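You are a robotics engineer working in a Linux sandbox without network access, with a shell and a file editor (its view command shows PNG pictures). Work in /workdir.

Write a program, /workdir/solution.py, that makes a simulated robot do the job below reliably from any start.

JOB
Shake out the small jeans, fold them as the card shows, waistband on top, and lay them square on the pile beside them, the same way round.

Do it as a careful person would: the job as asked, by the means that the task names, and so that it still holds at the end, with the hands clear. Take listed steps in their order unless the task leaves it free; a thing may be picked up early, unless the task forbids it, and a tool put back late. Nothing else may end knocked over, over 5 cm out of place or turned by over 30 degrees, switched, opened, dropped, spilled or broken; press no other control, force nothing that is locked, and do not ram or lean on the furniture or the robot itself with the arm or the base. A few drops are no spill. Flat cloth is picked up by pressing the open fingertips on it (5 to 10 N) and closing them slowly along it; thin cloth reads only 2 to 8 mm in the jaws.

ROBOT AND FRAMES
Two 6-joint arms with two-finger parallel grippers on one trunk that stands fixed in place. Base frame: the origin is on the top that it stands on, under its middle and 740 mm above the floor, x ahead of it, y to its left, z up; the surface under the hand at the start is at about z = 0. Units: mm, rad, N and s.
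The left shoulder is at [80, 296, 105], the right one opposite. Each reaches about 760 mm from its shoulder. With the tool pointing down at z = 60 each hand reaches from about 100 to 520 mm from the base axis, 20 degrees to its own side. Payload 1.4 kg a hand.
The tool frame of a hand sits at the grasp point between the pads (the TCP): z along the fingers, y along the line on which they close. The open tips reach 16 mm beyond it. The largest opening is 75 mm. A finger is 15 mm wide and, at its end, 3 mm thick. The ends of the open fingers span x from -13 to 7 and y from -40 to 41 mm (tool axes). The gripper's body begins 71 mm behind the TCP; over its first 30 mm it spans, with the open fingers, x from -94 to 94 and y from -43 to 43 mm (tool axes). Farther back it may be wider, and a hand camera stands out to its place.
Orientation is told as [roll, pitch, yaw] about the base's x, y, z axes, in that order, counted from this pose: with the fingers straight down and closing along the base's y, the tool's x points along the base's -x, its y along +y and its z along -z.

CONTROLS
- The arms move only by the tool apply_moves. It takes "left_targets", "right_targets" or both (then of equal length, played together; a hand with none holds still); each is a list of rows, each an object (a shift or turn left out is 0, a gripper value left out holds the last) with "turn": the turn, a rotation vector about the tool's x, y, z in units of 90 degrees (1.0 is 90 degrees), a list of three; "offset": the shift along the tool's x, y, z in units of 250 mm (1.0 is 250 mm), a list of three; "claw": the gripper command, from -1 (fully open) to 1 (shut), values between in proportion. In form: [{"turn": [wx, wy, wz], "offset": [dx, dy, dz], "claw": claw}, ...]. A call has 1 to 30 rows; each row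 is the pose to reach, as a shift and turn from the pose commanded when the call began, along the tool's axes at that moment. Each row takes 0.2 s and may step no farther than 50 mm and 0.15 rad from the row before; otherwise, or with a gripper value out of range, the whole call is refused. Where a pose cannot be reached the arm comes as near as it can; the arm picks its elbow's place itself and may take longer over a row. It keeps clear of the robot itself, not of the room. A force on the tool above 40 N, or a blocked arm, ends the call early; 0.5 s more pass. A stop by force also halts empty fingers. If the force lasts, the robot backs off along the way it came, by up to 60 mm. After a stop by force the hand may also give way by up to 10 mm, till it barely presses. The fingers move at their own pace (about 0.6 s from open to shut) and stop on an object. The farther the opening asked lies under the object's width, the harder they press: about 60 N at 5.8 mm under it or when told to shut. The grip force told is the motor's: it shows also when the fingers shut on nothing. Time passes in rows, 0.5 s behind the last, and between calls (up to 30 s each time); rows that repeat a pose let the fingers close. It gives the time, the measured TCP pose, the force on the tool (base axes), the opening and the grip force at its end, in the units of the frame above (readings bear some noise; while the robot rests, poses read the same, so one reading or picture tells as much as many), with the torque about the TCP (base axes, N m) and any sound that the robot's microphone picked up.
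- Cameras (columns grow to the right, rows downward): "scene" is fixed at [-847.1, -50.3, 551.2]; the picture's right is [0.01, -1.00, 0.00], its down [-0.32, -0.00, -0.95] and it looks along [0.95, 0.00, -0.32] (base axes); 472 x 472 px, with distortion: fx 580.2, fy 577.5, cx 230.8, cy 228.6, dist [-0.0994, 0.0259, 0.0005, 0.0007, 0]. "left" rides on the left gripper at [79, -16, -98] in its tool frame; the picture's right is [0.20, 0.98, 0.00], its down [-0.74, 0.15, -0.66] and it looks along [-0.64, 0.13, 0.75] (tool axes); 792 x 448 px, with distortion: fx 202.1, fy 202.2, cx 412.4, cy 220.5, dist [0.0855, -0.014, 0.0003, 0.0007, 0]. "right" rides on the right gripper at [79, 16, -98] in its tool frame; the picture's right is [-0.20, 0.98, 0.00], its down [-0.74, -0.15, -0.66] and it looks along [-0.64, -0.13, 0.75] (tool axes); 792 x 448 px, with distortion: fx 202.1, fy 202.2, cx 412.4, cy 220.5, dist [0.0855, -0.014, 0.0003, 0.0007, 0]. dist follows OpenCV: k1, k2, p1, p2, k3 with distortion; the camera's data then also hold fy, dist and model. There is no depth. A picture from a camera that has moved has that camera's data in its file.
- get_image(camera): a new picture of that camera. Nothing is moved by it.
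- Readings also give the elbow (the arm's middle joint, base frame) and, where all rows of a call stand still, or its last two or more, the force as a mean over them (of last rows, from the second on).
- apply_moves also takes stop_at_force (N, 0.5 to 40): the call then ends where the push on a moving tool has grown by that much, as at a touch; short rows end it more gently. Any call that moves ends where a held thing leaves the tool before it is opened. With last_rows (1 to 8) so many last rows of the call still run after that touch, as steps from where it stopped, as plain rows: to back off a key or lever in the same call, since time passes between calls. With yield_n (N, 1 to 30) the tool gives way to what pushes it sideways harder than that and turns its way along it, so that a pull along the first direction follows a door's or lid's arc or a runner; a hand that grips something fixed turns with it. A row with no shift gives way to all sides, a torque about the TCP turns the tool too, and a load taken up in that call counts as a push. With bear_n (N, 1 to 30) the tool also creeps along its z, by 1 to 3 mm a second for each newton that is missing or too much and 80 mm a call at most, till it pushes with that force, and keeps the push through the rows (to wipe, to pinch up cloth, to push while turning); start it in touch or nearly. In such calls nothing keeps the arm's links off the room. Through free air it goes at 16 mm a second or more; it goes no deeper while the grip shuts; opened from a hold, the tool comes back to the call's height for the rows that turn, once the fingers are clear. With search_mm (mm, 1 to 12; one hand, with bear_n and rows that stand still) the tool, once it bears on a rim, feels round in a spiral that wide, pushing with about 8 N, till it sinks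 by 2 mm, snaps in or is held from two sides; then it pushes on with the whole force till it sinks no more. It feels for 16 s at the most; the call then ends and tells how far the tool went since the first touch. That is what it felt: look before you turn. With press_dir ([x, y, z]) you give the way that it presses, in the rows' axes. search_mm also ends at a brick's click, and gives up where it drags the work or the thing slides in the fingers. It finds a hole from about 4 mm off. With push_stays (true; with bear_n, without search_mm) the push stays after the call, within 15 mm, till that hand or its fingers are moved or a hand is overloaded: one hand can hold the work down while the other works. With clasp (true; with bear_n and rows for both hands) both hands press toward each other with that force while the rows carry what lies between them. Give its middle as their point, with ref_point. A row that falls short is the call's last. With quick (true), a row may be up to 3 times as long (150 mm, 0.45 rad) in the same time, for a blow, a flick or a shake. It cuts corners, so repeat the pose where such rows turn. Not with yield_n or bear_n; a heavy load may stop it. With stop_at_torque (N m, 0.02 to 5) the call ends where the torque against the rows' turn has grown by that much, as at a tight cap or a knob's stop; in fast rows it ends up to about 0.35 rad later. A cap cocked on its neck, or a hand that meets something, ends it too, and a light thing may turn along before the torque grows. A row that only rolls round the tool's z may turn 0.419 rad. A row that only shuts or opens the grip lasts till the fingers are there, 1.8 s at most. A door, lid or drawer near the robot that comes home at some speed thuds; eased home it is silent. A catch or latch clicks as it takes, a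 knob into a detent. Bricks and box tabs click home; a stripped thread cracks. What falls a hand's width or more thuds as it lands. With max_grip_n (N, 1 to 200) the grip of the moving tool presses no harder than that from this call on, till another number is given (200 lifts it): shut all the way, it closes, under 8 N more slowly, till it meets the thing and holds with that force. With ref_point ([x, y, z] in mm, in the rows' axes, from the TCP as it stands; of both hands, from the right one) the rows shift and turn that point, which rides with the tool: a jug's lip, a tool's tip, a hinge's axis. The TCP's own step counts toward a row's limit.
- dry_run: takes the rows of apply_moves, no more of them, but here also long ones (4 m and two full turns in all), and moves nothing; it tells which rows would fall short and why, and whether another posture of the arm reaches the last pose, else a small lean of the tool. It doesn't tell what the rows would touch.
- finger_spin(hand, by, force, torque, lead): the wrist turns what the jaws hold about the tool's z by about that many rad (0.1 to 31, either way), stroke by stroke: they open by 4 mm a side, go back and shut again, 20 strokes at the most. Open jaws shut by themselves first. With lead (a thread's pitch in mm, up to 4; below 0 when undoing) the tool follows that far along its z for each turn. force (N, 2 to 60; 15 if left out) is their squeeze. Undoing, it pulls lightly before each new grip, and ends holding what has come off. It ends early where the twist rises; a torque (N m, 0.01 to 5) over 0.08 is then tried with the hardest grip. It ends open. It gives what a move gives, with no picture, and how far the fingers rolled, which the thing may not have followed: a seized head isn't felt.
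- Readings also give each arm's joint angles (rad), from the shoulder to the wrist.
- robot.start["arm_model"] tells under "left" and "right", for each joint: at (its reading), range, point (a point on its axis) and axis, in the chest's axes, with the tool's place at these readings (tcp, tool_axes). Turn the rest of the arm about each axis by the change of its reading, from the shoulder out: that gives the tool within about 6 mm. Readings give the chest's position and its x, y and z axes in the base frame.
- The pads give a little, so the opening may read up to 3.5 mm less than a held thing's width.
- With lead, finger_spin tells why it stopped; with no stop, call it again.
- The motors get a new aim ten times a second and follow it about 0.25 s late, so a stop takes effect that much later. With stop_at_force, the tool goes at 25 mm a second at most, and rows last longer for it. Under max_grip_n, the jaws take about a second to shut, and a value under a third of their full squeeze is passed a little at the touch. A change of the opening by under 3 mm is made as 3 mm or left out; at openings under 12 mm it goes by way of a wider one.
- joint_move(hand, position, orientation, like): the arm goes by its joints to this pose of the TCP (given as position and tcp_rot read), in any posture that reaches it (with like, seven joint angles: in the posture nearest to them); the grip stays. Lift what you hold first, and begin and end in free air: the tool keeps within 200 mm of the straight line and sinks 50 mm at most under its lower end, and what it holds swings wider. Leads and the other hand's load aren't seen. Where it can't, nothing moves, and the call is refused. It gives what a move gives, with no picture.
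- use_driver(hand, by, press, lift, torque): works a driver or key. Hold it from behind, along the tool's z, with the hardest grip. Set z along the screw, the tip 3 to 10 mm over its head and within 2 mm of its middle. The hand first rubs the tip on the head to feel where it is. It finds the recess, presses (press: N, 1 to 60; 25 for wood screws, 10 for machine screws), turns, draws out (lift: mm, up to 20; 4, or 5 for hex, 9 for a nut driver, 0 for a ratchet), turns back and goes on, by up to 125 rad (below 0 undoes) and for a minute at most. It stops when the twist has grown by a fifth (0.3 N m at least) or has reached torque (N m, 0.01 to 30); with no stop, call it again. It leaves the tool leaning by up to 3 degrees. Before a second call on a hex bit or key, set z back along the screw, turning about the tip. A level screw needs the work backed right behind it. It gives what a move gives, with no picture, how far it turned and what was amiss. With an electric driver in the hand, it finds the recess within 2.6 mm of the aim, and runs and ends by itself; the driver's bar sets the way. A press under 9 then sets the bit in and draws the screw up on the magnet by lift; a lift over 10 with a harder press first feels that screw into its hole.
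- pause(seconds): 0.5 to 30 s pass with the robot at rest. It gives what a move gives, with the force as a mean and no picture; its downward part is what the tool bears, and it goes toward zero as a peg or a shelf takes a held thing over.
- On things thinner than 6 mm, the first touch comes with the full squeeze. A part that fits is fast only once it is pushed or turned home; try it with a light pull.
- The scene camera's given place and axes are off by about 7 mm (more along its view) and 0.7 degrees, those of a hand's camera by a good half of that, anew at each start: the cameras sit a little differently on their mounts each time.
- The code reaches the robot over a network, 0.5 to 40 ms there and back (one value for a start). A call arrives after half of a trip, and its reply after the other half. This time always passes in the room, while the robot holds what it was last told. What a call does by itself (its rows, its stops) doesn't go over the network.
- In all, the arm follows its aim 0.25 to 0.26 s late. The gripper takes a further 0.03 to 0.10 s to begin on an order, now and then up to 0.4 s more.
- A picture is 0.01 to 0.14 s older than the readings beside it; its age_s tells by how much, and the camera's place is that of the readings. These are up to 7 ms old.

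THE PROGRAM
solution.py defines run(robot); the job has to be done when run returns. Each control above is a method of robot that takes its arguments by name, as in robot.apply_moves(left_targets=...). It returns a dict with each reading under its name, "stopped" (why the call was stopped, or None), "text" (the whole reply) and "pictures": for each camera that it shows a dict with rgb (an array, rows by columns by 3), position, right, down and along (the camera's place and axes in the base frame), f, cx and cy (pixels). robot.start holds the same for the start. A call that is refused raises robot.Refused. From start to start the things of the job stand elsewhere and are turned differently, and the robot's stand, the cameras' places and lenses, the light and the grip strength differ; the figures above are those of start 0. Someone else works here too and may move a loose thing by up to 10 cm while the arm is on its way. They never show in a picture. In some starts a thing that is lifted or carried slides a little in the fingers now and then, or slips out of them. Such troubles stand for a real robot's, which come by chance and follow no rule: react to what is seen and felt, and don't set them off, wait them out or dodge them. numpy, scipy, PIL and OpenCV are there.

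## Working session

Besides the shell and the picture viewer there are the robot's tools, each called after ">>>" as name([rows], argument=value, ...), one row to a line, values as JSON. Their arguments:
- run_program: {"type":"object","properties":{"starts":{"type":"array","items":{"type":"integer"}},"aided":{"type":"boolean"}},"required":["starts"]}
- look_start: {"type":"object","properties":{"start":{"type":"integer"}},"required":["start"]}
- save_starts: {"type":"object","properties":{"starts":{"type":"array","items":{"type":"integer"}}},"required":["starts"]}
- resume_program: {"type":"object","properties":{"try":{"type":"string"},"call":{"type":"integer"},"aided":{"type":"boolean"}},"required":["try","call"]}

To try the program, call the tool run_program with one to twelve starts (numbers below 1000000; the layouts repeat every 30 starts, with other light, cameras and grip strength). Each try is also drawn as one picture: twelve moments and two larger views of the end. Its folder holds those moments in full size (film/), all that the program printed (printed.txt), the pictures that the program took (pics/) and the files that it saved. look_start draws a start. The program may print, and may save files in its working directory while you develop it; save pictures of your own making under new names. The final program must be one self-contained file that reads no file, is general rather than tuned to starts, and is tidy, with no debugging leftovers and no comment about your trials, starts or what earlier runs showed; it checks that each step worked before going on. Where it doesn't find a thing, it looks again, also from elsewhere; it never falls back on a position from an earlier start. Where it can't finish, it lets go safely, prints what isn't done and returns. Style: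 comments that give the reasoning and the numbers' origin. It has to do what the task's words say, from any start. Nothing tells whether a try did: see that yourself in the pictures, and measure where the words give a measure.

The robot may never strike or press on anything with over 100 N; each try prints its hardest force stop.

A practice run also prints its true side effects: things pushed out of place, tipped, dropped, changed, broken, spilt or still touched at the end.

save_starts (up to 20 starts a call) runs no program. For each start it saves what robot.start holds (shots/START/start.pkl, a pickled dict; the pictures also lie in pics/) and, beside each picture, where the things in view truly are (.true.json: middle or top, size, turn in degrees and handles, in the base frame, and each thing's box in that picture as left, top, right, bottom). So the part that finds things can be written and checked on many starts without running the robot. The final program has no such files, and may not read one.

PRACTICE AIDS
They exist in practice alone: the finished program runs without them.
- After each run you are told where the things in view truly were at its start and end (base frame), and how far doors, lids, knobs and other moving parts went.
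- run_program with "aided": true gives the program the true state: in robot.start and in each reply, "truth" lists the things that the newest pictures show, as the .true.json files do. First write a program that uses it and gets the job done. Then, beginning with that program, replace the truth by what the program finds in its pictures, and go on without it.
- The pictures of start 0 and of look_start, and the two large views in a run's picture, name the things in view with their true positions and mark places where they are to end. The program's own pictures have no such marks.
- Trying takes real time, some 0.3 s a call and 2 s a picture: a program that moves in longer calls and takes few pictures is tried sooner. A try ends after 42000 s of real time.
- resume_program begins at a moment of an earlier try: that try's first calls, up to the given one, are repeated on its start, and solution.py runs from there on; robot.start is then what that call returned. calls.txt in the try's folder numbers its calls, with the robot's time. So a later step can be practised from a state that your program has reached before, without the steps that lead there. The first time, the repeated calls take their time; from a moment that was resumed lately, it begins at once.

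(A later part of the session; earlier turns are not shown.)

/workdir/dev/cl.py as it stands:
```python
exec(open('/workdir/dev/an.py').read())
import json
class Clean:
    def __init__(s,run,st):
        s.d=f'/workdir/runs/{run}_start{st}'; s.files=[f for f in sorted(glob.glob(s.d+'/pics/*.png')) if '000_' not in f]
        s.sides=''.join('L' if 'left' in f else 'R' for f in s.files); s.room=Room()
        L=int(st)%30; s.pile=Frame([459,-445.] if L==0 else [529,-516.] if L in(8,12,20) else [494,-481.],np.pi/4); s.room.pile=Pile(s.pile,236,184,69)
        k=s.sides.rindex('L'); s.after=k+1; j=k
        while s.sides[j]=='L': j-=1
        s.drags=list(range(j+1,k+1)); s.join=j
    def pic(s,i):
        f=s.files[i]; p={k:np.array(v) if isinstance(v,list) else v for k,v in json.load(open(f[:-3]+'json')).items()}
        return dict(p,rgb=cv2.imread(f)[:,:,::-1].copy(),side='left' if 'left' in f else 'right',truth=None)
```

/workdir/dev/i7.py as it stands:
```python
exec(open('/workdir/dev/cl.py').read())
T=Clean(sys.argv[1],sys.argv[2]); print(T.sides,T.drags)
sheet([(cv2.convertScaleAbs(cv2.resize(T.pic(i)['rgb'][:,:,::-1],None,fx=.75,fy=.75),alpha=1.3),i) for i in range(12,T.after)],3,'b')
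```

View /workdir/tmp/a.png

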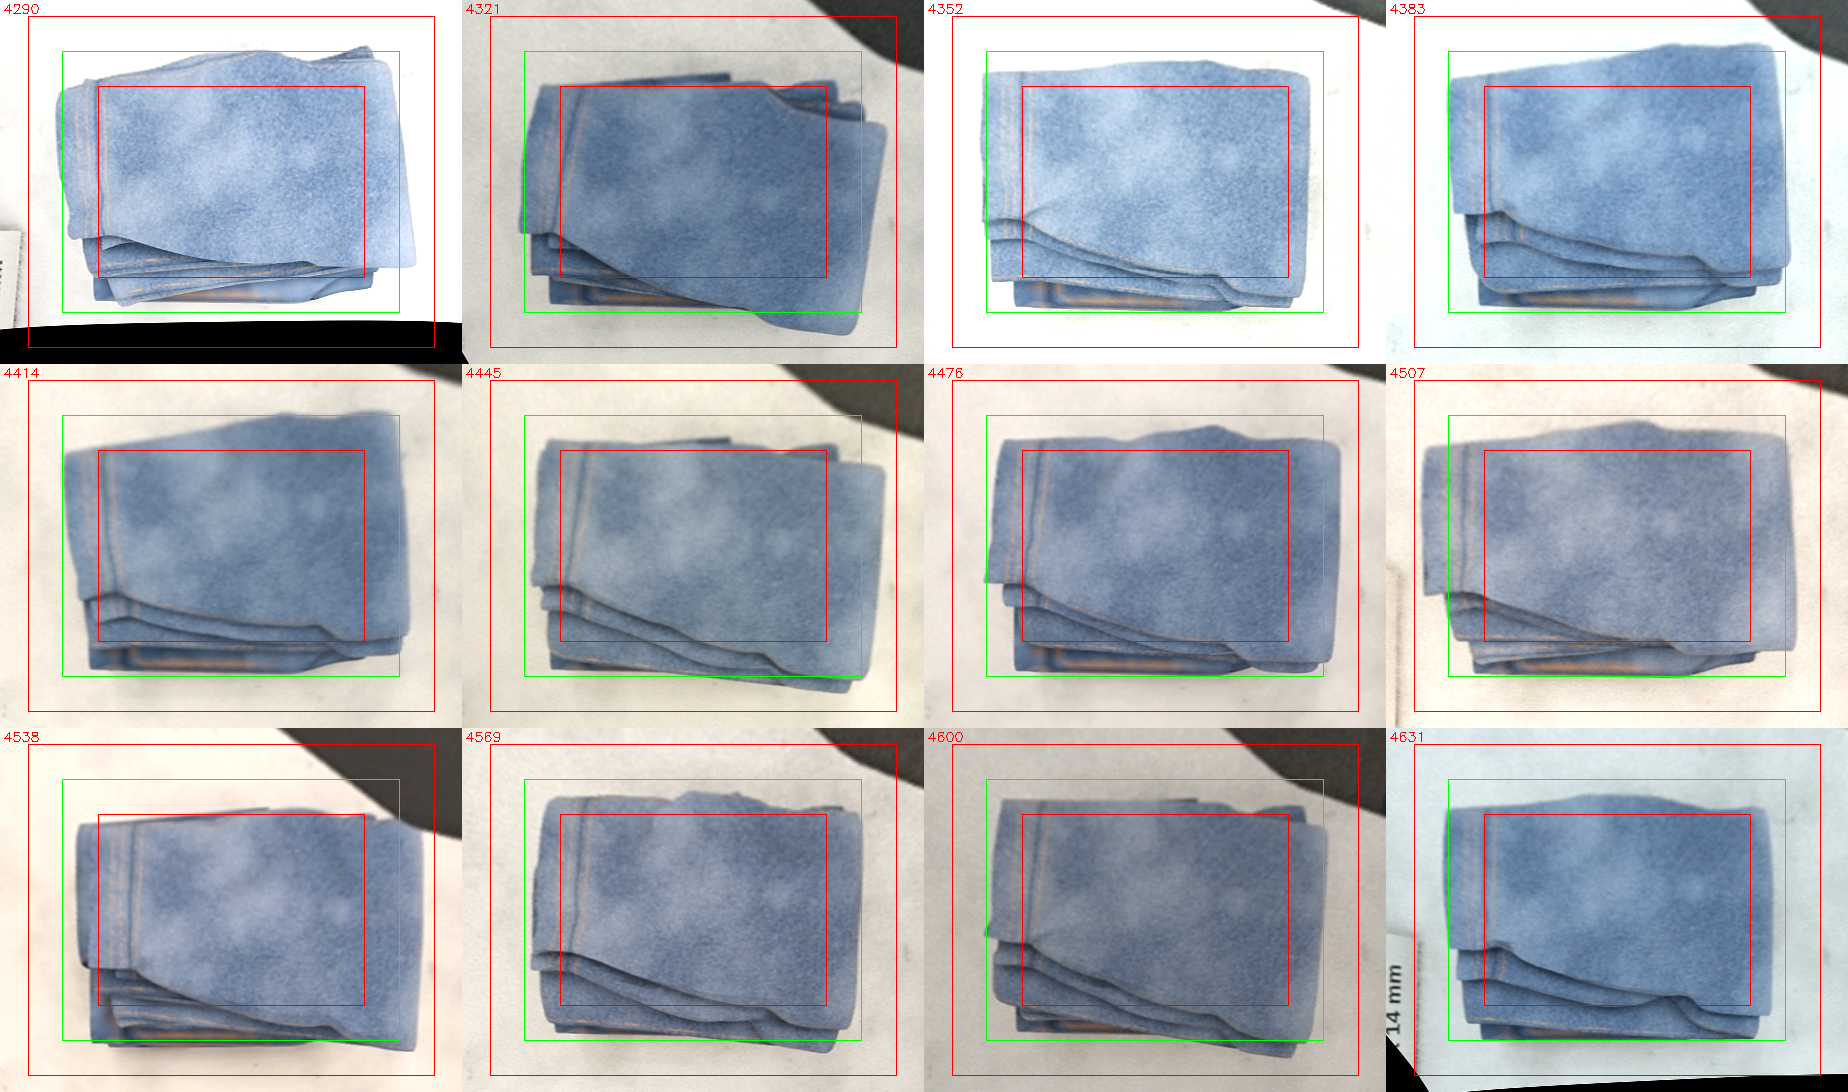

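>>> run_program(starts=[4662,4693,4724,4755,4786,4817,4848,4879,4910,4941,4972,5003])

```text
start 4662: the program ran to its end; ended at 222 s after 112 calls; force stops 0; side effects: none; picture: runs/073_start4662/film.png
truly, at the start (base frame, mm): small jeans middle [217.0, -128.0, 19.0], its own corners (two of the hem, then the upper outer ends) [[225.0, -419.0, 10.0], [312.0, -153.0, 5.0], [301.0, -158.0, 8.0], [207.0, -86.0, 2.0]], the middle of its top edge [290.0, -63.0, 3.0], 39% lying open; folded small jeans middle [529.0, -516.0, 64.0], turned -45.0 degrees; folded small jeans middle [520.0, -519.0, 39.0], turned -44.0 degrees; folded small jeans middle [531.0, -516.0, 13.0], turned -46.0 degrees; jeans folding card middle [578.0, -46.0, 133.0], turned -45.0 degrees
truly, at the end (base frame, mm): small jeans middle [532.0, -519.0, 92.0], its own corners (two of the hem, then the upper outer ends) [[461.0, -531.0, 84.0], [472.0, -543.0, 83.0], [588.0, -424.0, 107.0], [579.0, -432.0, 99.0]], the middle of its top edge [664.0, -499.0, 88.0], 23% lying open; folded small jeans middle [529.0, -516.0, 64.0], turned -45.0 degrees; folded small jeans middle [520.0, -519.0, 39.0], turned -44.0 degrees; folded small jeans middle [531.0, -516.0, 13.0], turned -46.0 degrees

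start 4693: the program ran to its end; ended at 222 s after 111 calls; force stops 0; side effects: none; picture: runs/073_start4693/film.png
truly, at the start (base frame, mm): small jeans middle [258.0, -160.0, 19.0], its own corners (two of the hem, then the upper outer ends) [[134.0, -423.0, 10.0], [331.0, -225.0, 5.0], [319.0, -225.0, 8.0], [268.0, -118.0, 2.0]], the middle of its top edge [352.0, -135.0, 3.0], 39% lying open; folded small jeans middle [494.0, -481.0, 64.0], turned -45.0 degrees; folded small jeans middle [484.0, -484.0, 39.0], turned -44.0 degrees; folded small jeans middle [495.0, -481.0, 13.0], turned -46.0 degrees; jeans folding card middle [489.0, -9.0, 133.0], turned -38.0 degrees
truly, at the end (base frame, mm): small jeans middle [498.0, -487.0, 93.0], its own corners (two of the hem, then the upper outer ends) [[433.0, -479.0, 79.0], [428.0, -515.0, 79.0], [552.0, -386.0, 111.0], [547.0, -402.0, 103.0]], the middle of its top edge [629.0, -455.0, 93.0], 22% lying open; folded small jeans middle [494.0, -481.0, 64.0], turned -45.0 degrees; folded small jeans middle [484.0, -484.0, 39.0], turned -44.0 degrees; folded small jeans middle [495.0, -481.0, 13.0], turned -46.0 degrees; jeans folding card middle [489.0, -9.0, 133.0], turned -38.0 degrees

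start 4724: the program ran to its end; ended at 334 s after 165 calls; force stops 0; side effects: none; picture: runs/073_start4724/film.png
truly, at the start (base frame, mm): small jeans middle [220.0, -109.0, 19.0], its own corners (two of the hem, then the upper outer ends) [[117.0, -382.0, 10.0], [299.0, -169.0, 5.0], [286.0, -169.0, 8.0], [226.0, -67.0, 2.0]], the middle of its top edge [311.0, -77.0, 3.0], 39% lying open; folded small jeans middle [494.0, -481.0, 64.0], turned -45.0 degrees; folded small jeans middle [484.0, -484.0, 39.0], turned -44.0 degrees; folded small jeans middle [495.0, -481.0, 13.0], turned -46.0 degrees; jeans folding card middle [475.0, -13.0, 133.0], turned -44.0 degrees
truly, at the end (base frame, mm): small jeans middle [490.0, -470.0, 93.0], its own corners (two of the hem, then the upper outer ends) [[414.0, -428.0, 79.0], [468.0, -517.0, 83.0], [549.0, -372.0, 100.0], [548.0, -387.0, 91.0]], the middle of its top edge [623.0, -457.0, 105.0], 23% lying open; folded small jeans middle [494.0, -481.0, 64.0], turned -45.0 degrees; folded small jeans middle [484.0, -484.0, 39.0], turned -44.0 degrees; folded small jeans middle [495.0, -481.0, 13.0], turned -46.0 degrees; jeans folding card middle [475.0, -13.0, 133.0], turned -44.0 degrees
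Not done: the jeans are not laid square on the pile; the jeans don't lie like the others.

start 4755: the program ran to its end; ended at 231 s after 112 calls; force stops 0; side effects: none; picture: runs/073_start4755/film.png
truly, at the start (base frame, mm): small jeans middle [214.0, -73.0, 19.0], its own corners (two of the hem, then the upper outer ends) [[195.0, -364.0, 10.0], [306.0, -107.0, 5.0], [295.0, -111.0, 8.0], [208.0, -31.0, 2.0]], the middle of its top edge [292.0, -16.0, 3.0], 39% lying open; folded small jeans middle [494.0, -481.0, 64.0], turned -45.0 degrees; folded small jeans middle [484.0, -484.0, 39.0], turned -44.0 degrees; folded small jeans middle [495.0, -481.0, 13.0], turned -46.0 degrees; jeans folding card middle [425.0, 17.0, 133.0], turned -55.0 degrees
truly, at the end (base frame, mm): small jeans middle [500.0, -478.0, 92.0], its own corners (two of the hem, then the upper outer ends) [[426.0, -498.0, 79.0], [417.0, -493.0, 80.0], [548.0, -372.0, 113.0], [546.0, -376.0, 100.0]], the middle of its top edge [634.0, -444.0, 92.0], 22% lying open; folded small jeans middle [494.0, -481.0, 64.0], turned -45.0 degrees; folded small jeans middle [484.0, -484.0, 39.0], turned -44.0 degrees; folded small jeans middle [495.0, -481.0, 13.0], turned -46.0 degrees; jeans folding card middle [431.0, 22.0, 133.0], turned -55.0 degrees

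start 4786: the program ran to its end; ended at 216 s after 111 calls; force stops 0; side effects: none; picture: runs/073_start4786/film.png
truly, at the start (base frame, mm): small jeans middle [243.0, -119.0, 19.0], its own corners (two of the hem, then the upper outer ends) [[185.0, -404.0, 10.0], [330.0, -165.0, 5.0], [318.0, -167.0, 8.0], [243.0, -76.0, 2.0]], the middle of its top edge [329.0, -72.0, 3.0], 40% lying open; folded small jeans middle [494.0, -481.0, 64.0], turned -45.0 degrees; folded small jeans middle [484.0, -484.0, 39.0], turned -44.0 degrees; folded small jeans middle [495.0, -481.0, 13.0], turned -46.0 degrees; jeans folding card middle [549.0, -51.0, 133.0], turned -50.0 degrees
truly, at the end (base frame, mm): small jeans middle [503.0, -476.0, 92.0], its own corners (two of the hem, then the upper outer ends) [[429.0, -477.0, 80.0], [438.0, -470.0, 83.0], [549.0, -368.0, 107.0], [534.0, -389.0, 99.0]], the middle of its top edge [631.0, -435.0, 94.0], 23% lying open; folded small jeans middle [494.0, -481.0, 64.0], turned -45.0 degrees; folded small jeans middle [484.0, -484.0, 39.0], turned -44.0 degrees; folded small jeans middle [495.0, -481.0, 13.0], turned -46.0 degrees

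start 4817: the program ran to its end; ended at 215 s after 107 calls; force stops 0; side effects: none; picture: runs/073_start4817/film.png
truly, at the start (base frame, mm): small jeans middle [213.0, -70.0, 19.0], its own corners (two of the hem, then the upper outer ends) [[182.0, -359.0, 10.0], [305.0, -108.0, 5.0], [293.0, -111.0, 8.0], [209.0, -27.0, 2.0]], the middle of its top edge [294.0, -16.0, 3.0], 39% lying open; folded small jeans middle [494.0, -481.0, 64.0], turned -45.0 degrees; folded small jeans middle [484.0, -484.0, 39.0], turned -44.0 degrees; folded small jeans middle [495.0, -481.0, 13.0], turned -46.0 degrees; jeans folding card middle [514.0, -49.0, 133.0], turned -52.0 degrees
truly, at the end (base frame, mm): small jeans middle [503.0, -475.0, 92.0], its own corners (two of the hem, then the upper outer ends) [[427.0, -485.0, 79.0], [458.0, -467.0, 83.0], [556.0, -378.0, 109.0], [542.0, -390.0, 99.0]], the middle of its top edge [632.0, -455.0, 90.0], 23% lying open; folded small jeans middle [494.0, -481.0, 64.0], turned -45.0 degrees; folded small jeans middle [484.0, -484.0, 39.0], turned -44.0 degrees; folded small jeans middle [495.0, -481.0, 13.0], turned -46.0 degrees; jeans folding card middle [514.0, -49.0, 133.0], turned -52.0 degrees

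start 4848: the program ran to its end; ended at 225 s after 118 calls; force stops 0; side effects: none; picture: runs/073_start4848/film.png
truly, at the start (base frame, mm): small jeans middle [207.0, -163.0, 19.0], its own corners (two of the hem, then the upper outer ends) [[234.0, -453.0, 10.0], [304.0, -182.0, 5.0], [293.0, -188.0, 8.0], [194.0, -122.0, 2.0]], the middle of its top edge [275.0, -94.0, 3.0], 39% lying open; folded small jeans middle [494.0, -481.0, 64.0], turned -45.0 degrees; folded small jeans middle [484.0, -484.0, 39.0], turned -44.0 degrees; folded small jeans middle [495.0, -481.0, 13.0], turned -46.0 degrees; jeans folding card middle [532.0, -3.0, 133.0], turned -45.0 degrees
truly, at the end (base frame, mm): small jeans middle [493.0, -471.0, 91.0], its own corners (two of the hem, then the upper outer ends) [[437.0, -465.0, 80.0], [438.0, -451.0, 82.0], [552.0, -371.0, 109.0], [523.0, -380.0, 102.0]], the middle of its top edge [621.0, -435.0, 84.0], 23% lying open; folded small jeans middle [494.0, -481.0, 64.0], turned -45.0 degrees; folded small jeans middle [484.0, -484.0, 39.0], turned -44.0 degrees; folded small jeans middle [495.0, -481.0, 13.0], turned -46.0 degrees; jeans folding card middle [532.0, -3.0, 133.0], turned -45.0 degrees

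start 4879: the program ran to its end; ended at 238 s after 121 calls; force stops 0; side effects: none; picture: runs/073_start4879/film.png
truly, at the start (base frame, mm): small jeans middle [221.0, -106.0, 19.0], its own corners (two of the hem, then the upper outer ends) [[202.0, -396.0, 10.0], [314.0, -140.0, 5.0], [302.0, -144.0, 8.0], [215.0, -63.0, 2.0]], the middle of its top edge [299.0, -48.0, 3.0], 39% lying open; folded small jeans middle [494.0, -481.0, 64.0], turned -45.0 degrees; folded small jeans middle [484.0, -484.0, 39.0], turned -44.0 degrees; jeans folding card middle [399.0, 42.0, 133.0], turned -39.0 degrees; folded small jeans middle [495.0, -481.0, 13.0], turned -46.0 degrees
truly, at the end (base frame, mm): small jeans middle [496.0, -475.0, 91.0], its own corners (two of the hem, then the upper outer ends) [[428.0, -472.0, 84.0], [441.0, -489.0, 82.0], [554.0, -382.0, 109.0], [548.0, -381.0, 100.0]], the middle of its top edge [625.0, -455.0, 103.0], 23% lying open; folded small jeans middle [494.0, -481.0, 64.0], turned -45.0 degrees; folded small jeans middle [484.0, -484.0, 39.0], turned -44.0 degrees; folded small jeans middle [495.0, -481.0, 13.0], turned -46.0 degrees; jeans folding card middle [399.0, 42.0, 133.0], turned -39.0 degrees

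start 4910: the program ran to its end; ended at 241 s after 121 calls; force stops 0; side effects: none; picture: runs/073_start4910/film.png
truly, at the start (base frame, mm): small jeans middle [297.0, -219.0, 19.0], its own corners (two of the hem, then the upper outer ends) [[271.0, -509.0, 10.0], [389.0, -256.0, 5.0], [377.0, -259.0, 8.0], [292.0, -177.0, 2.0]], the middle of its top edge [377.0, -164.0, 3.0], 39% lying open; jeans folding card middle [536.0, -94.0, 133.0], turned -43.0 degrees; folded small jeans middle [529.0, -516.0, 64.0], turned -45.0 degrees; folded small jeans middle [520.0, -519.0, 39.0], turned -44.0 degrees; folded small jeans middle [531.0, -516.0, 13.0], turned -46.0 degrees
truly, at the end (base frame, mm): small jeans middle [534.0, -524.0, 92.0], its own corners (two of the hem, then the upper outer ends) [[465.0, -543.0, 79.0], [463.0, -525.0, 80.0], [593.0, -428.0, 110.0], [580.0, -444.0, 101.0]], the middle of its top edge [667.0, -506.0, 89.0], 22% lying open; folded small jeans middle [530.0, -515.0, 64.0], turned -45.0 degrees; folded small jeans middle [520.0, -518.0, 39.0], turned -44.0 degrees; folded small jeans middle [531.0, -516.0, 13.0], turned -46.0 degrees

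start 4941: the program ran to its end; ended at 217 s after 113 calls; force stops 0; side effects: none; picture: runs/073_start4941/film.png
truly, at the start (base frame, mm): small jeans middle [201.0, -65.0, 19.0], its own corners (two of the hem, then the upper outer ends) [[181.0, -355.0, 9.0], [293.0, -100.0, 5.0], [282.0, -103.0, 8.0], [196.0, -22.0, 2.0]], the middle of its top edge [280.0, -8.0, 4.0], 39% lying open; folded small jeans middle [494.0, -481.0, 64.0], turned -45.0 degrees; jeans folding card middle [505.0, -97.0, 133.0], turned -45.0 degrees; folded small jeans middle [484.0, -484.0, 39.0], turned -44.0 degrees; folded small jeans middle [495.0, -481.0, 13.0], turned -46.0 degrees
truly, at the end (base frame, mm): small jeans middle [495.0, -479.0, 91.0], its own corners (two of the hem, then the upper outer ends) [[441.0, -489.0, 79.0], [437.0, -490.0, 79.0], [555.0, -387.0, 110.0], [542.0, -396.0, 100.0]], the middle of its top edge [625.0, -460.0, 86.0], 23% lying open; folded small jeans middle [494.0, -481.0, 64.0], turned -45.0 degrees; folded small jeans middle [484.0, -484.0, 39.0], turned -44.0 degrees; folded small jeans middle [495.0, -481.0, 13.0], turned -46.0 degrees

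start 4972: the program ran to its end; ended at 223 s after 117 calls; force stops 0; side effects: none; picture: runs/073_start4972/film.png
truly, at the start (base frame, mm): small jeans middle [228.0, -111.0, 19.0], its own corners (two of the hem, then the upper outer ends) [[234.0, -402.0, 10.0], [323.0, -138.0, 5.0], [312.0, -142.0, 8.0], [219.0, -70.0, 2.0]], the middle of its top edge [301.0, -47.0, 3.0], 39% lying open; folded small jeans middle [494.0, -481.0, 64.0], turned -45.0 degrees; folded small jeans middle [484.0, -484.0, 39.0], turned -44.0 degrees; jeans folding card middle [532.0, -91.0, 133.0], turned -49.0 degrees; folded small jeans middle [495.0, -481.0, 13.0], turned -46.0 degrees
truly, at the end (base frame, mm): small jeans middle [494.0, -474.0, 91.0], its own corners (two of the hem, then the upper outer ends) [[426.0, -467.0, 79.0], [449.0, -454.0, 84.0], [556.0, -382.0, 112.0], [548.0, -389.0, 100.0]], the middle of its top edge [626.0, -460.0, 88.0], 23% lying open; folded small jeans middle [494.0, -481.0, 64.0], turned -45.0 degrees; folded small jeans middle [484.0, -484.0, 39.0], turned -44.0 degrees; folded small jeans middle [495.0, -481.0, 13.0], turned -46.0 degrees

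start 5003: the program ran to its end; ended at 218 s after 111 calls; force stops 0; side effects: none; picture: runs/073_start5003/film.png
truly, at the start (base frame, mm): small jeans middle [217.0, -116.0, 19.0], its own corners (two of the hem, then the upper outer ends) [[184.0, -405.0, 10.0], [308.0, -154.0, 5.0], [296.0, -157.0, 8.0], [213.0, -73.0, 2.0]], the middle of its top edge [298.0, -62.0, 3.0], 39% lying open; folded small jeans middle [494.0, -481.0, 64.0], turned -45.0 degrees; folded small jeans middle [484.0, -484.0, 39.0], turned -44.0 degrees; jeans folding card middle [556.0, -111.0, 133.0], turned -32.0 degrees; folded small jeans middle [495.0, -481.0, 13.0], turned -46.0 degrees
truly, at the end (base frame, mm): small jeans middle [501.0, -476.0, 91.0], its own corners (two of the hem, then the upper outer ends) [[432.0, -488.0, 79.0], [435.0, -465.0, 82.0], [560.0, -377.0, 111.0], [547.0, -392.0, 100.0]], the middle of its top edge [637.0, -451.0, 88.0], 23% lying open; folded small jeans middle [494.0, -481.0, 64.0], turned -45.0 degrees; folded small jeans middle [484.0, -484.0, 39.0], turned -44.0 degrees; folded small jeans middle [495.0, -481.0, 13.0], turned -46.0 degrees
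```

```bash
cd /workdir && python3 dev/h3.py 073; cmp solution.py tmp/clean_072.py && echo same; wc solution.py
```

```text
4662 pile [-5, -4, -2, 240, 187] packet x [-121, 116] y [-84, 98] box [238, 184] turn [1]
4693 pile [-4, -2, 0, 238, 186] packet x [-115, 121] y [-87, 91] box [236, 183] turn [2]
4724 pile [-2, -1, 0, 238, 188] packet x [-105, 121] y [-77, 126] box [233, 205] turn [-2]
4755 pile [-1, -2, 0, 240, 186] packet x [-116, 126] y [-87, 87] box [240, 179] turn [2]
4786 pile [-1, -1, 0, 240, 188] packet x [-122, 130] y [-88, 87] box [252, 178] turn [3]
4817 pile [-4, -2, 0, 238, 186] packet x [-123, 123] y [-83, 89] box [252, 176] turn [-2]
4848 pile [-1, -4, 0, 240, 186] packet x [-128, 128] y [-79, 89] box [256, 171] turn [1]
4879 pile [-2, -2, 0, 242, 190] packet x [-123, 121] y [-77, 103] box [249, 183] turn [-2]
4910 pile [-4, -2, 0, 238, 186] packet x [-121, 111] y [-85, 95] box [234, 186] turn [-1]
4941 pile [-5, -3, 0, 240, 188] packet x [-122, 116] y [-84, 92] box [240, 178] turn [-2]
4972 pile [1, -2, 0, 240, 186] packet x [-132, 118] y [-73, 93] box [252, 170] turn [-3]
5003 pile [0, -5, 0, 242, 188] packet x [-123, 129] y [-86, 90] box [254, 181] turn [1]
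same
 1451 10692 76356 solution.py
```

View /workdir/tmp/a.png

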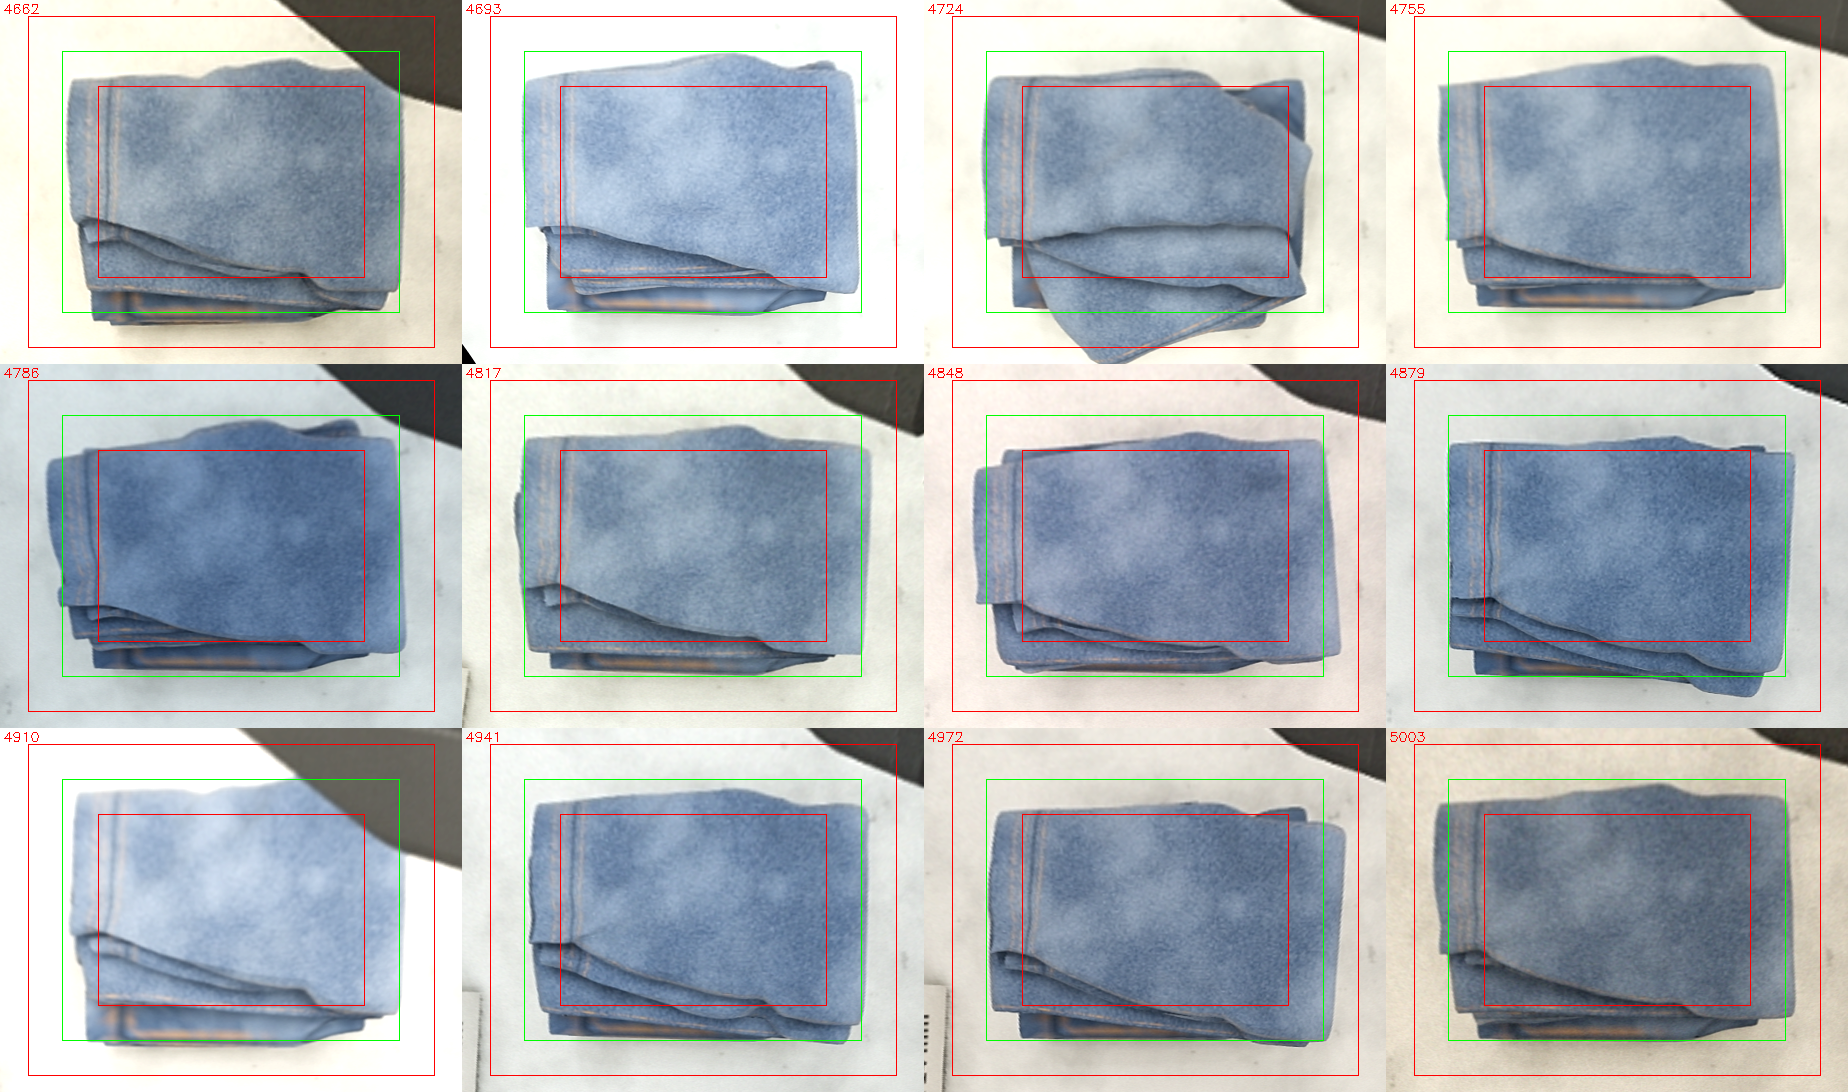

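```bash
cd /workdir && python3 dev/i7.py 073 4724; ls -d */073* 2>/dev/null; for f in $(find . -path '*073*' -name printed.txt); do echo "== $f"; cat $f; done; cat dev/h3.py
```

```text
RRRRLLLLRRRRLRRRRRRLLLLLLRRRRRR [19, 20, 21, 22, 23, 24]
runs/073_start4662
runs/073_start4693
runs/073_start4724
runs/073_start4755
runs/073_start4786
runs/073_start4817
runs/073_start4848
runs/073_start4879
runs/073_start4910
runs/073_start4941
runs/073_start4972
runs/073_start5003
== ./runs/073_start4755/printed.txt
== ./runs/073_start4910/printed.txt
== ./runs/073_start4941/printed.txt
== ./runs/073_start4848/printed.txt
== ./runs/069_start4073/printed.txt
Not done: the jeans are not laid square on the pile; the jeans don't lie like the others.
== ./runs/073_start4786/printed.txt
== ./runs/073_start4817/printed.txt
== ./runs/073_start5003/printed.txt
== ./runs/073_start4879/printed.txt
== ./runs/073_start4972/printed.txt
== ./runs/073_start4693/printed.txt
== ./runs/073_start4662/printed.txt
== ./runs/073_start4724/printed.txt
Not done: the jeans are not laid square on the pile; the jeans don't lie like the others.
# clean run: calibrated end view with the pile's true outline; sizes and edge offsets
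exec(open('/workdir/dev/cl.py').read())
def joints_of(a,p,q0):
    f=lambda q:np.r_[a.camera_on(*a.reading_at(q))[0]-p['position'],200*(a.camera_on(*a.reading_at(q))[1]-axes_of(p)).ravel()]
    return least_squares(f,q0).x
def cal(T):
    fn=T.d.replace('runs/','tmp/cal_')+'.pkl'; a=Linkage('right')
    if os.path.exists(fn): a.bias,a.shift,a.mount,a.cast=pickle.load(open(fn,'rb')); return a
    f=T.d+'/pics/000_right.png'; p0={k:np.array(v) if isinstance(v,list) else v for k,v in json.load(open(f[:-3]+'json')).items()}; p0=dict(p0,rgb=cv2.imread(f)[:,:,::-1].copy(),side='right')
    P=[p0]+[T.pic(i) for i in range(4)]
    for p,q in zip(P,[np.array([0,.4,-.3,-.14,0,0])]+RIGHT_VIEWS): p['joints']=joints_of(a,p,np.array(q))
    calibrate(a,P); pickle.dump((a.bias,a.shift,a.mount,a.cast),open(fn,'wb')); return a
def true_pic(T,a,i):
    p=T.pic(i); p['joints']=joints_of(a,p,np.array(RIGHT_VIEWS[1])); return dict(corrected(a,p,0.,0.,a.mount),cast=a.cast)
if __name__=='__main__':
  run=sys.argv[1]; ims=[]; S=1.4
  for st in sys.argv[2:] or starts(run):
    T=Clean(run,st); a=cal(T); T.room.card=Card(TABLE.moved(380,400),230.); T.room.pile=None
    pile=find_pile(T.room,true_pic(T,a,T.after),T.pile.origin,69.); T.room.pile=pile; p=true_pic(T,a,-1)
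    pts=nearest(patches(T.room,Chart(p,100.).denim),pile.middle.origin); x,y=pile.middle.of(pts); F=find_packet(T.room,p)
    print(st,'pile',I(*T.pile.of(pile.middle.origin),np.degrees(pile.middle.angle-T.pile.angle),pile.length,pile.width),'packet x',I(np.percentile(x,[.2,99.8])),'y',I(np.percentile(y,[.2,99.8])),'box',I(box(pts)[1:]),'turn',I(np.degrees(F.angle-pile.middle.angle)))
    im=view(p,pile.middle.moved(0,0,180),(-165,165),(-130,130),100,S)
    for g,c in((0,(0,255,0)),(25,(0,0,255))): cv2.rectangle(im,(int((165-120-g)*S),int((130-93-g)*S)),(int((165+120+g)*S),int((130+93+g)*S)),c,1)
    cv2.rectangle(im,(int((165-95)*S),int((130-68)*S)),(int((165+95)*S),int((130+68)*S)),(0,0,255),1)
    ims.append((im,st))
  sheet(ims,4)
```

View /workdir/tmp/b.png

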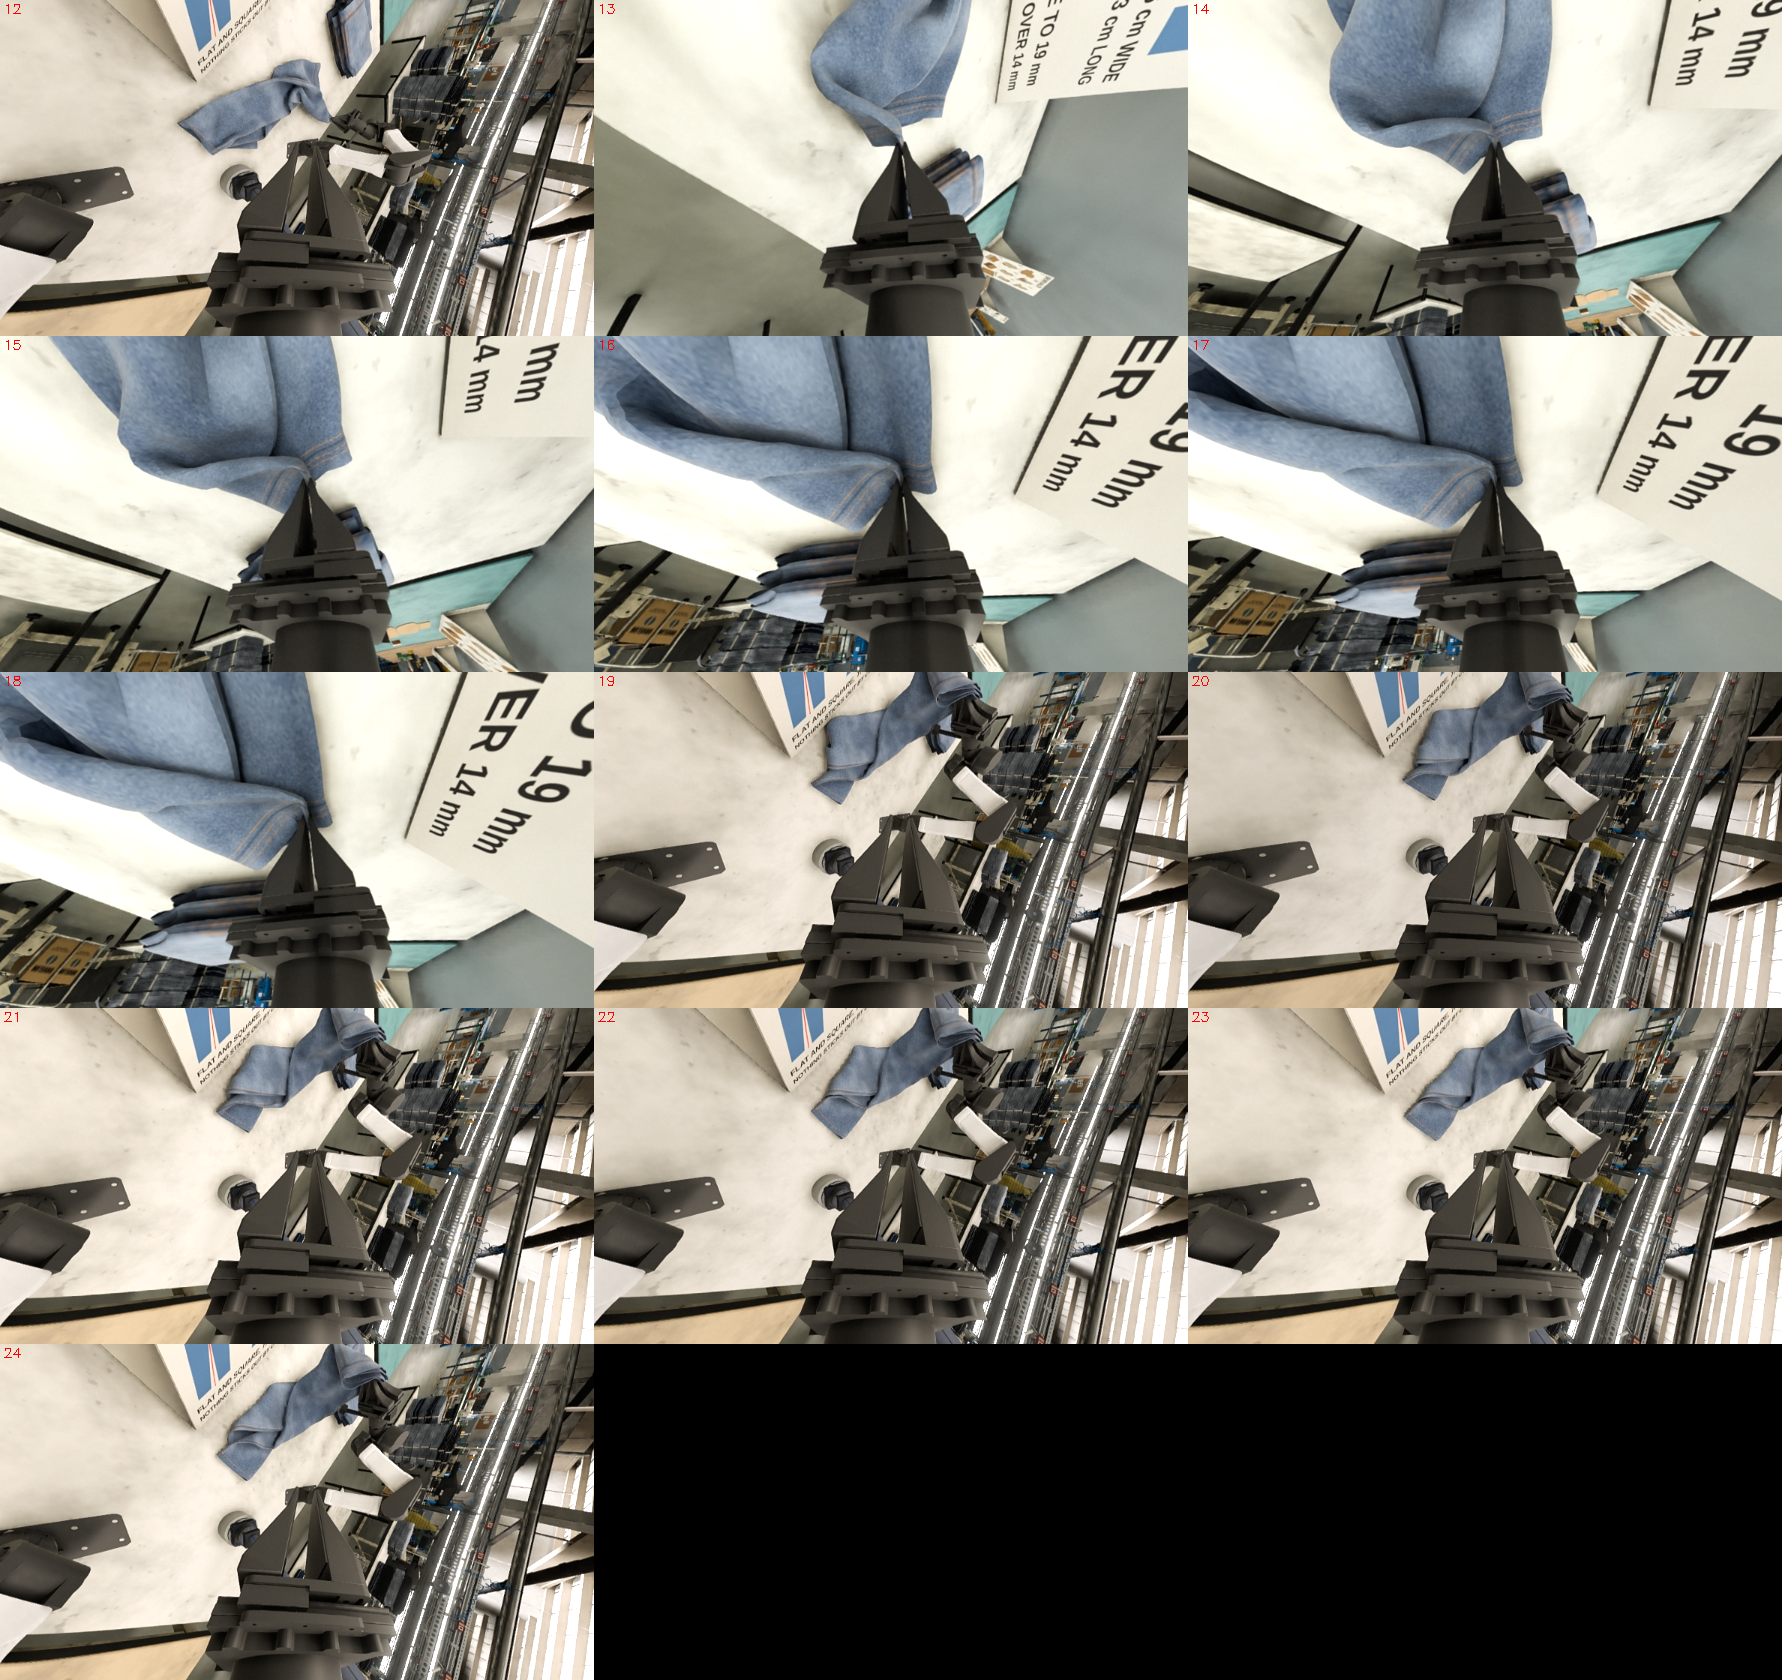

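```bash
cd /workdir && python3 -m py_compile solution.py && echo compiles; grep -nE "open\(|imread|imwrite|pickle|truth|np\.load|np\.save|import " solution.py; echo ---; grep -niE "trial|earlier run|start [0-9]|debug|todo|practice" solution.py; echo ---; grep -n "print(" solution.py; echo ---; sed -n 1,45p solution.py; echo ---
```

```text
compiles
12:import re
13:from collections import namedtuple
15:import cv2
16:import numpy as np
17:from scipy import ndimage
18:from scipy.linalg import block_diag
19:from scipy.optimize import least_squares
20:from scipy.spatial import Delaunay
21:from scipy.spatial.transform import Rotation
---
---
1431:            print("While letting go:", trouble)
1450:        print("Not done: the jeans are not %s; %s." % (", nor ".join(to_do), trouble))
---
"""Shake out the small jeans, fold them leg on leg and in three, and lay them on their pile.

The right hand does the work and the left hand's camera watches. Gravity does the smoothing:
  1. Look round, calibrate both hands on the table's mottling, find the card, the pile and the heap.
  2. Turn back the leg that covers the waistband, take the band's corner, hang the jeans and shake them.
  3. Lay them so that the band's other corner lies free, bring the held one onto it, grip both and hang them
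     leg on leg. The left hand holds the band for a moment, so that the right one can take it flat.
  4. Draw the jeans out on the table and lay the waist back over the legs.
  5. Pinch the band and the legs under it, lift, and lay the packet on the pile; the hems fold under. Pat it flat.
Lengths are in mm, forces in N, and angles in rad unless a name or comment says degrees.
"""
import re
from collections import namedtuple

import cv2
import numpy as np
from scipy import ndimage
from scipy.linalg import block_diag
from scipy.optimize import least_squares
from scipy.spatial import Delaunay
from scipy.spatial.transform import Rotation


class Trouble(Exception):
    """A step can't go on."""


# ------------------------------------------------------------------ geometry
UP = np.array([0.0, 0.0, 1.0])
TOOL_DOWN = np.diag([-1.0, 1.0, -1.0])
HALF_TURN = np.diag([-1.0, -1.0, 1.0])      # the jaws grip the same when rolled by half a turn


def turn_about(axis, angle):
    """Rotation matrices about a base axis (0, 1, 2) for an array of angles."""
    angle = np.asarray(angle, float)
    i, j = (axis + 1) % 3, (axis + 2) % 3
    R = np.zeros(angle.shape + (3, 3))
    R[..., axis, axis] = 1.0
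    R[..., i, i] = R[..., j, j] = np.cos(angle)
    R[..., j, i] = np.sin(angle)
    R[..., i, j] = -R[..., j, i]
    return R


---
```

```bash
cd /workdir && ls runs/073_start5003 runs/073_start5003/film; cat dev/cl.py | head -60
```

```text
runs/073_start5003:
calls.txt
film
film.png
pics
printed.txt
solution.py

runs/073_start5003/film:
00_0s.png
01_18s.png
02_37s.png
03_57s.png
04_74s.png
05_95s.png
06_109s.png
07_129s.png
08_145s.png
09_173s.png
10_193s.png
11_218s.png
exec(open('/workdir/dev/an.py').read())
import json
class Clean:
    def __init__(s,run,st):
        s.d=f'/workdir/runs/{run}_start{st}'; s.files=[f for f in sorted(glob.glob(s.d+'/pics/*.png')) if '000_' not in f]
        s.sides=''.join('L' if 'left' in f else 'R' for f in s.files); s.room=Room()
        L=int(st)%30; s.pile=Frame([459,-445.] if L==0 else [529,-516.] if L in(8,12,20) else [494,-481.],np.pi/4); s.room.pile=Pile(s.pile,236,184,69)
        k=s.sides.rindex('L'); s.after=k+1; j=k
        while s.sides[j]=='L': j-=1
        s.drags=list(range(j+1,k+1)); s.join=j
    def pic(s,i):
        f=s.files[i]; p={k:np.array(v) if isinstance(v,list) else v for k,v in json.load(open(f[:-3]+'json')).items()}
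        return dict(p,rgb=cv2.imread(f)[:,:,::-1].copy(),side='left' if 'left' in f else 'right',truth=None)
```

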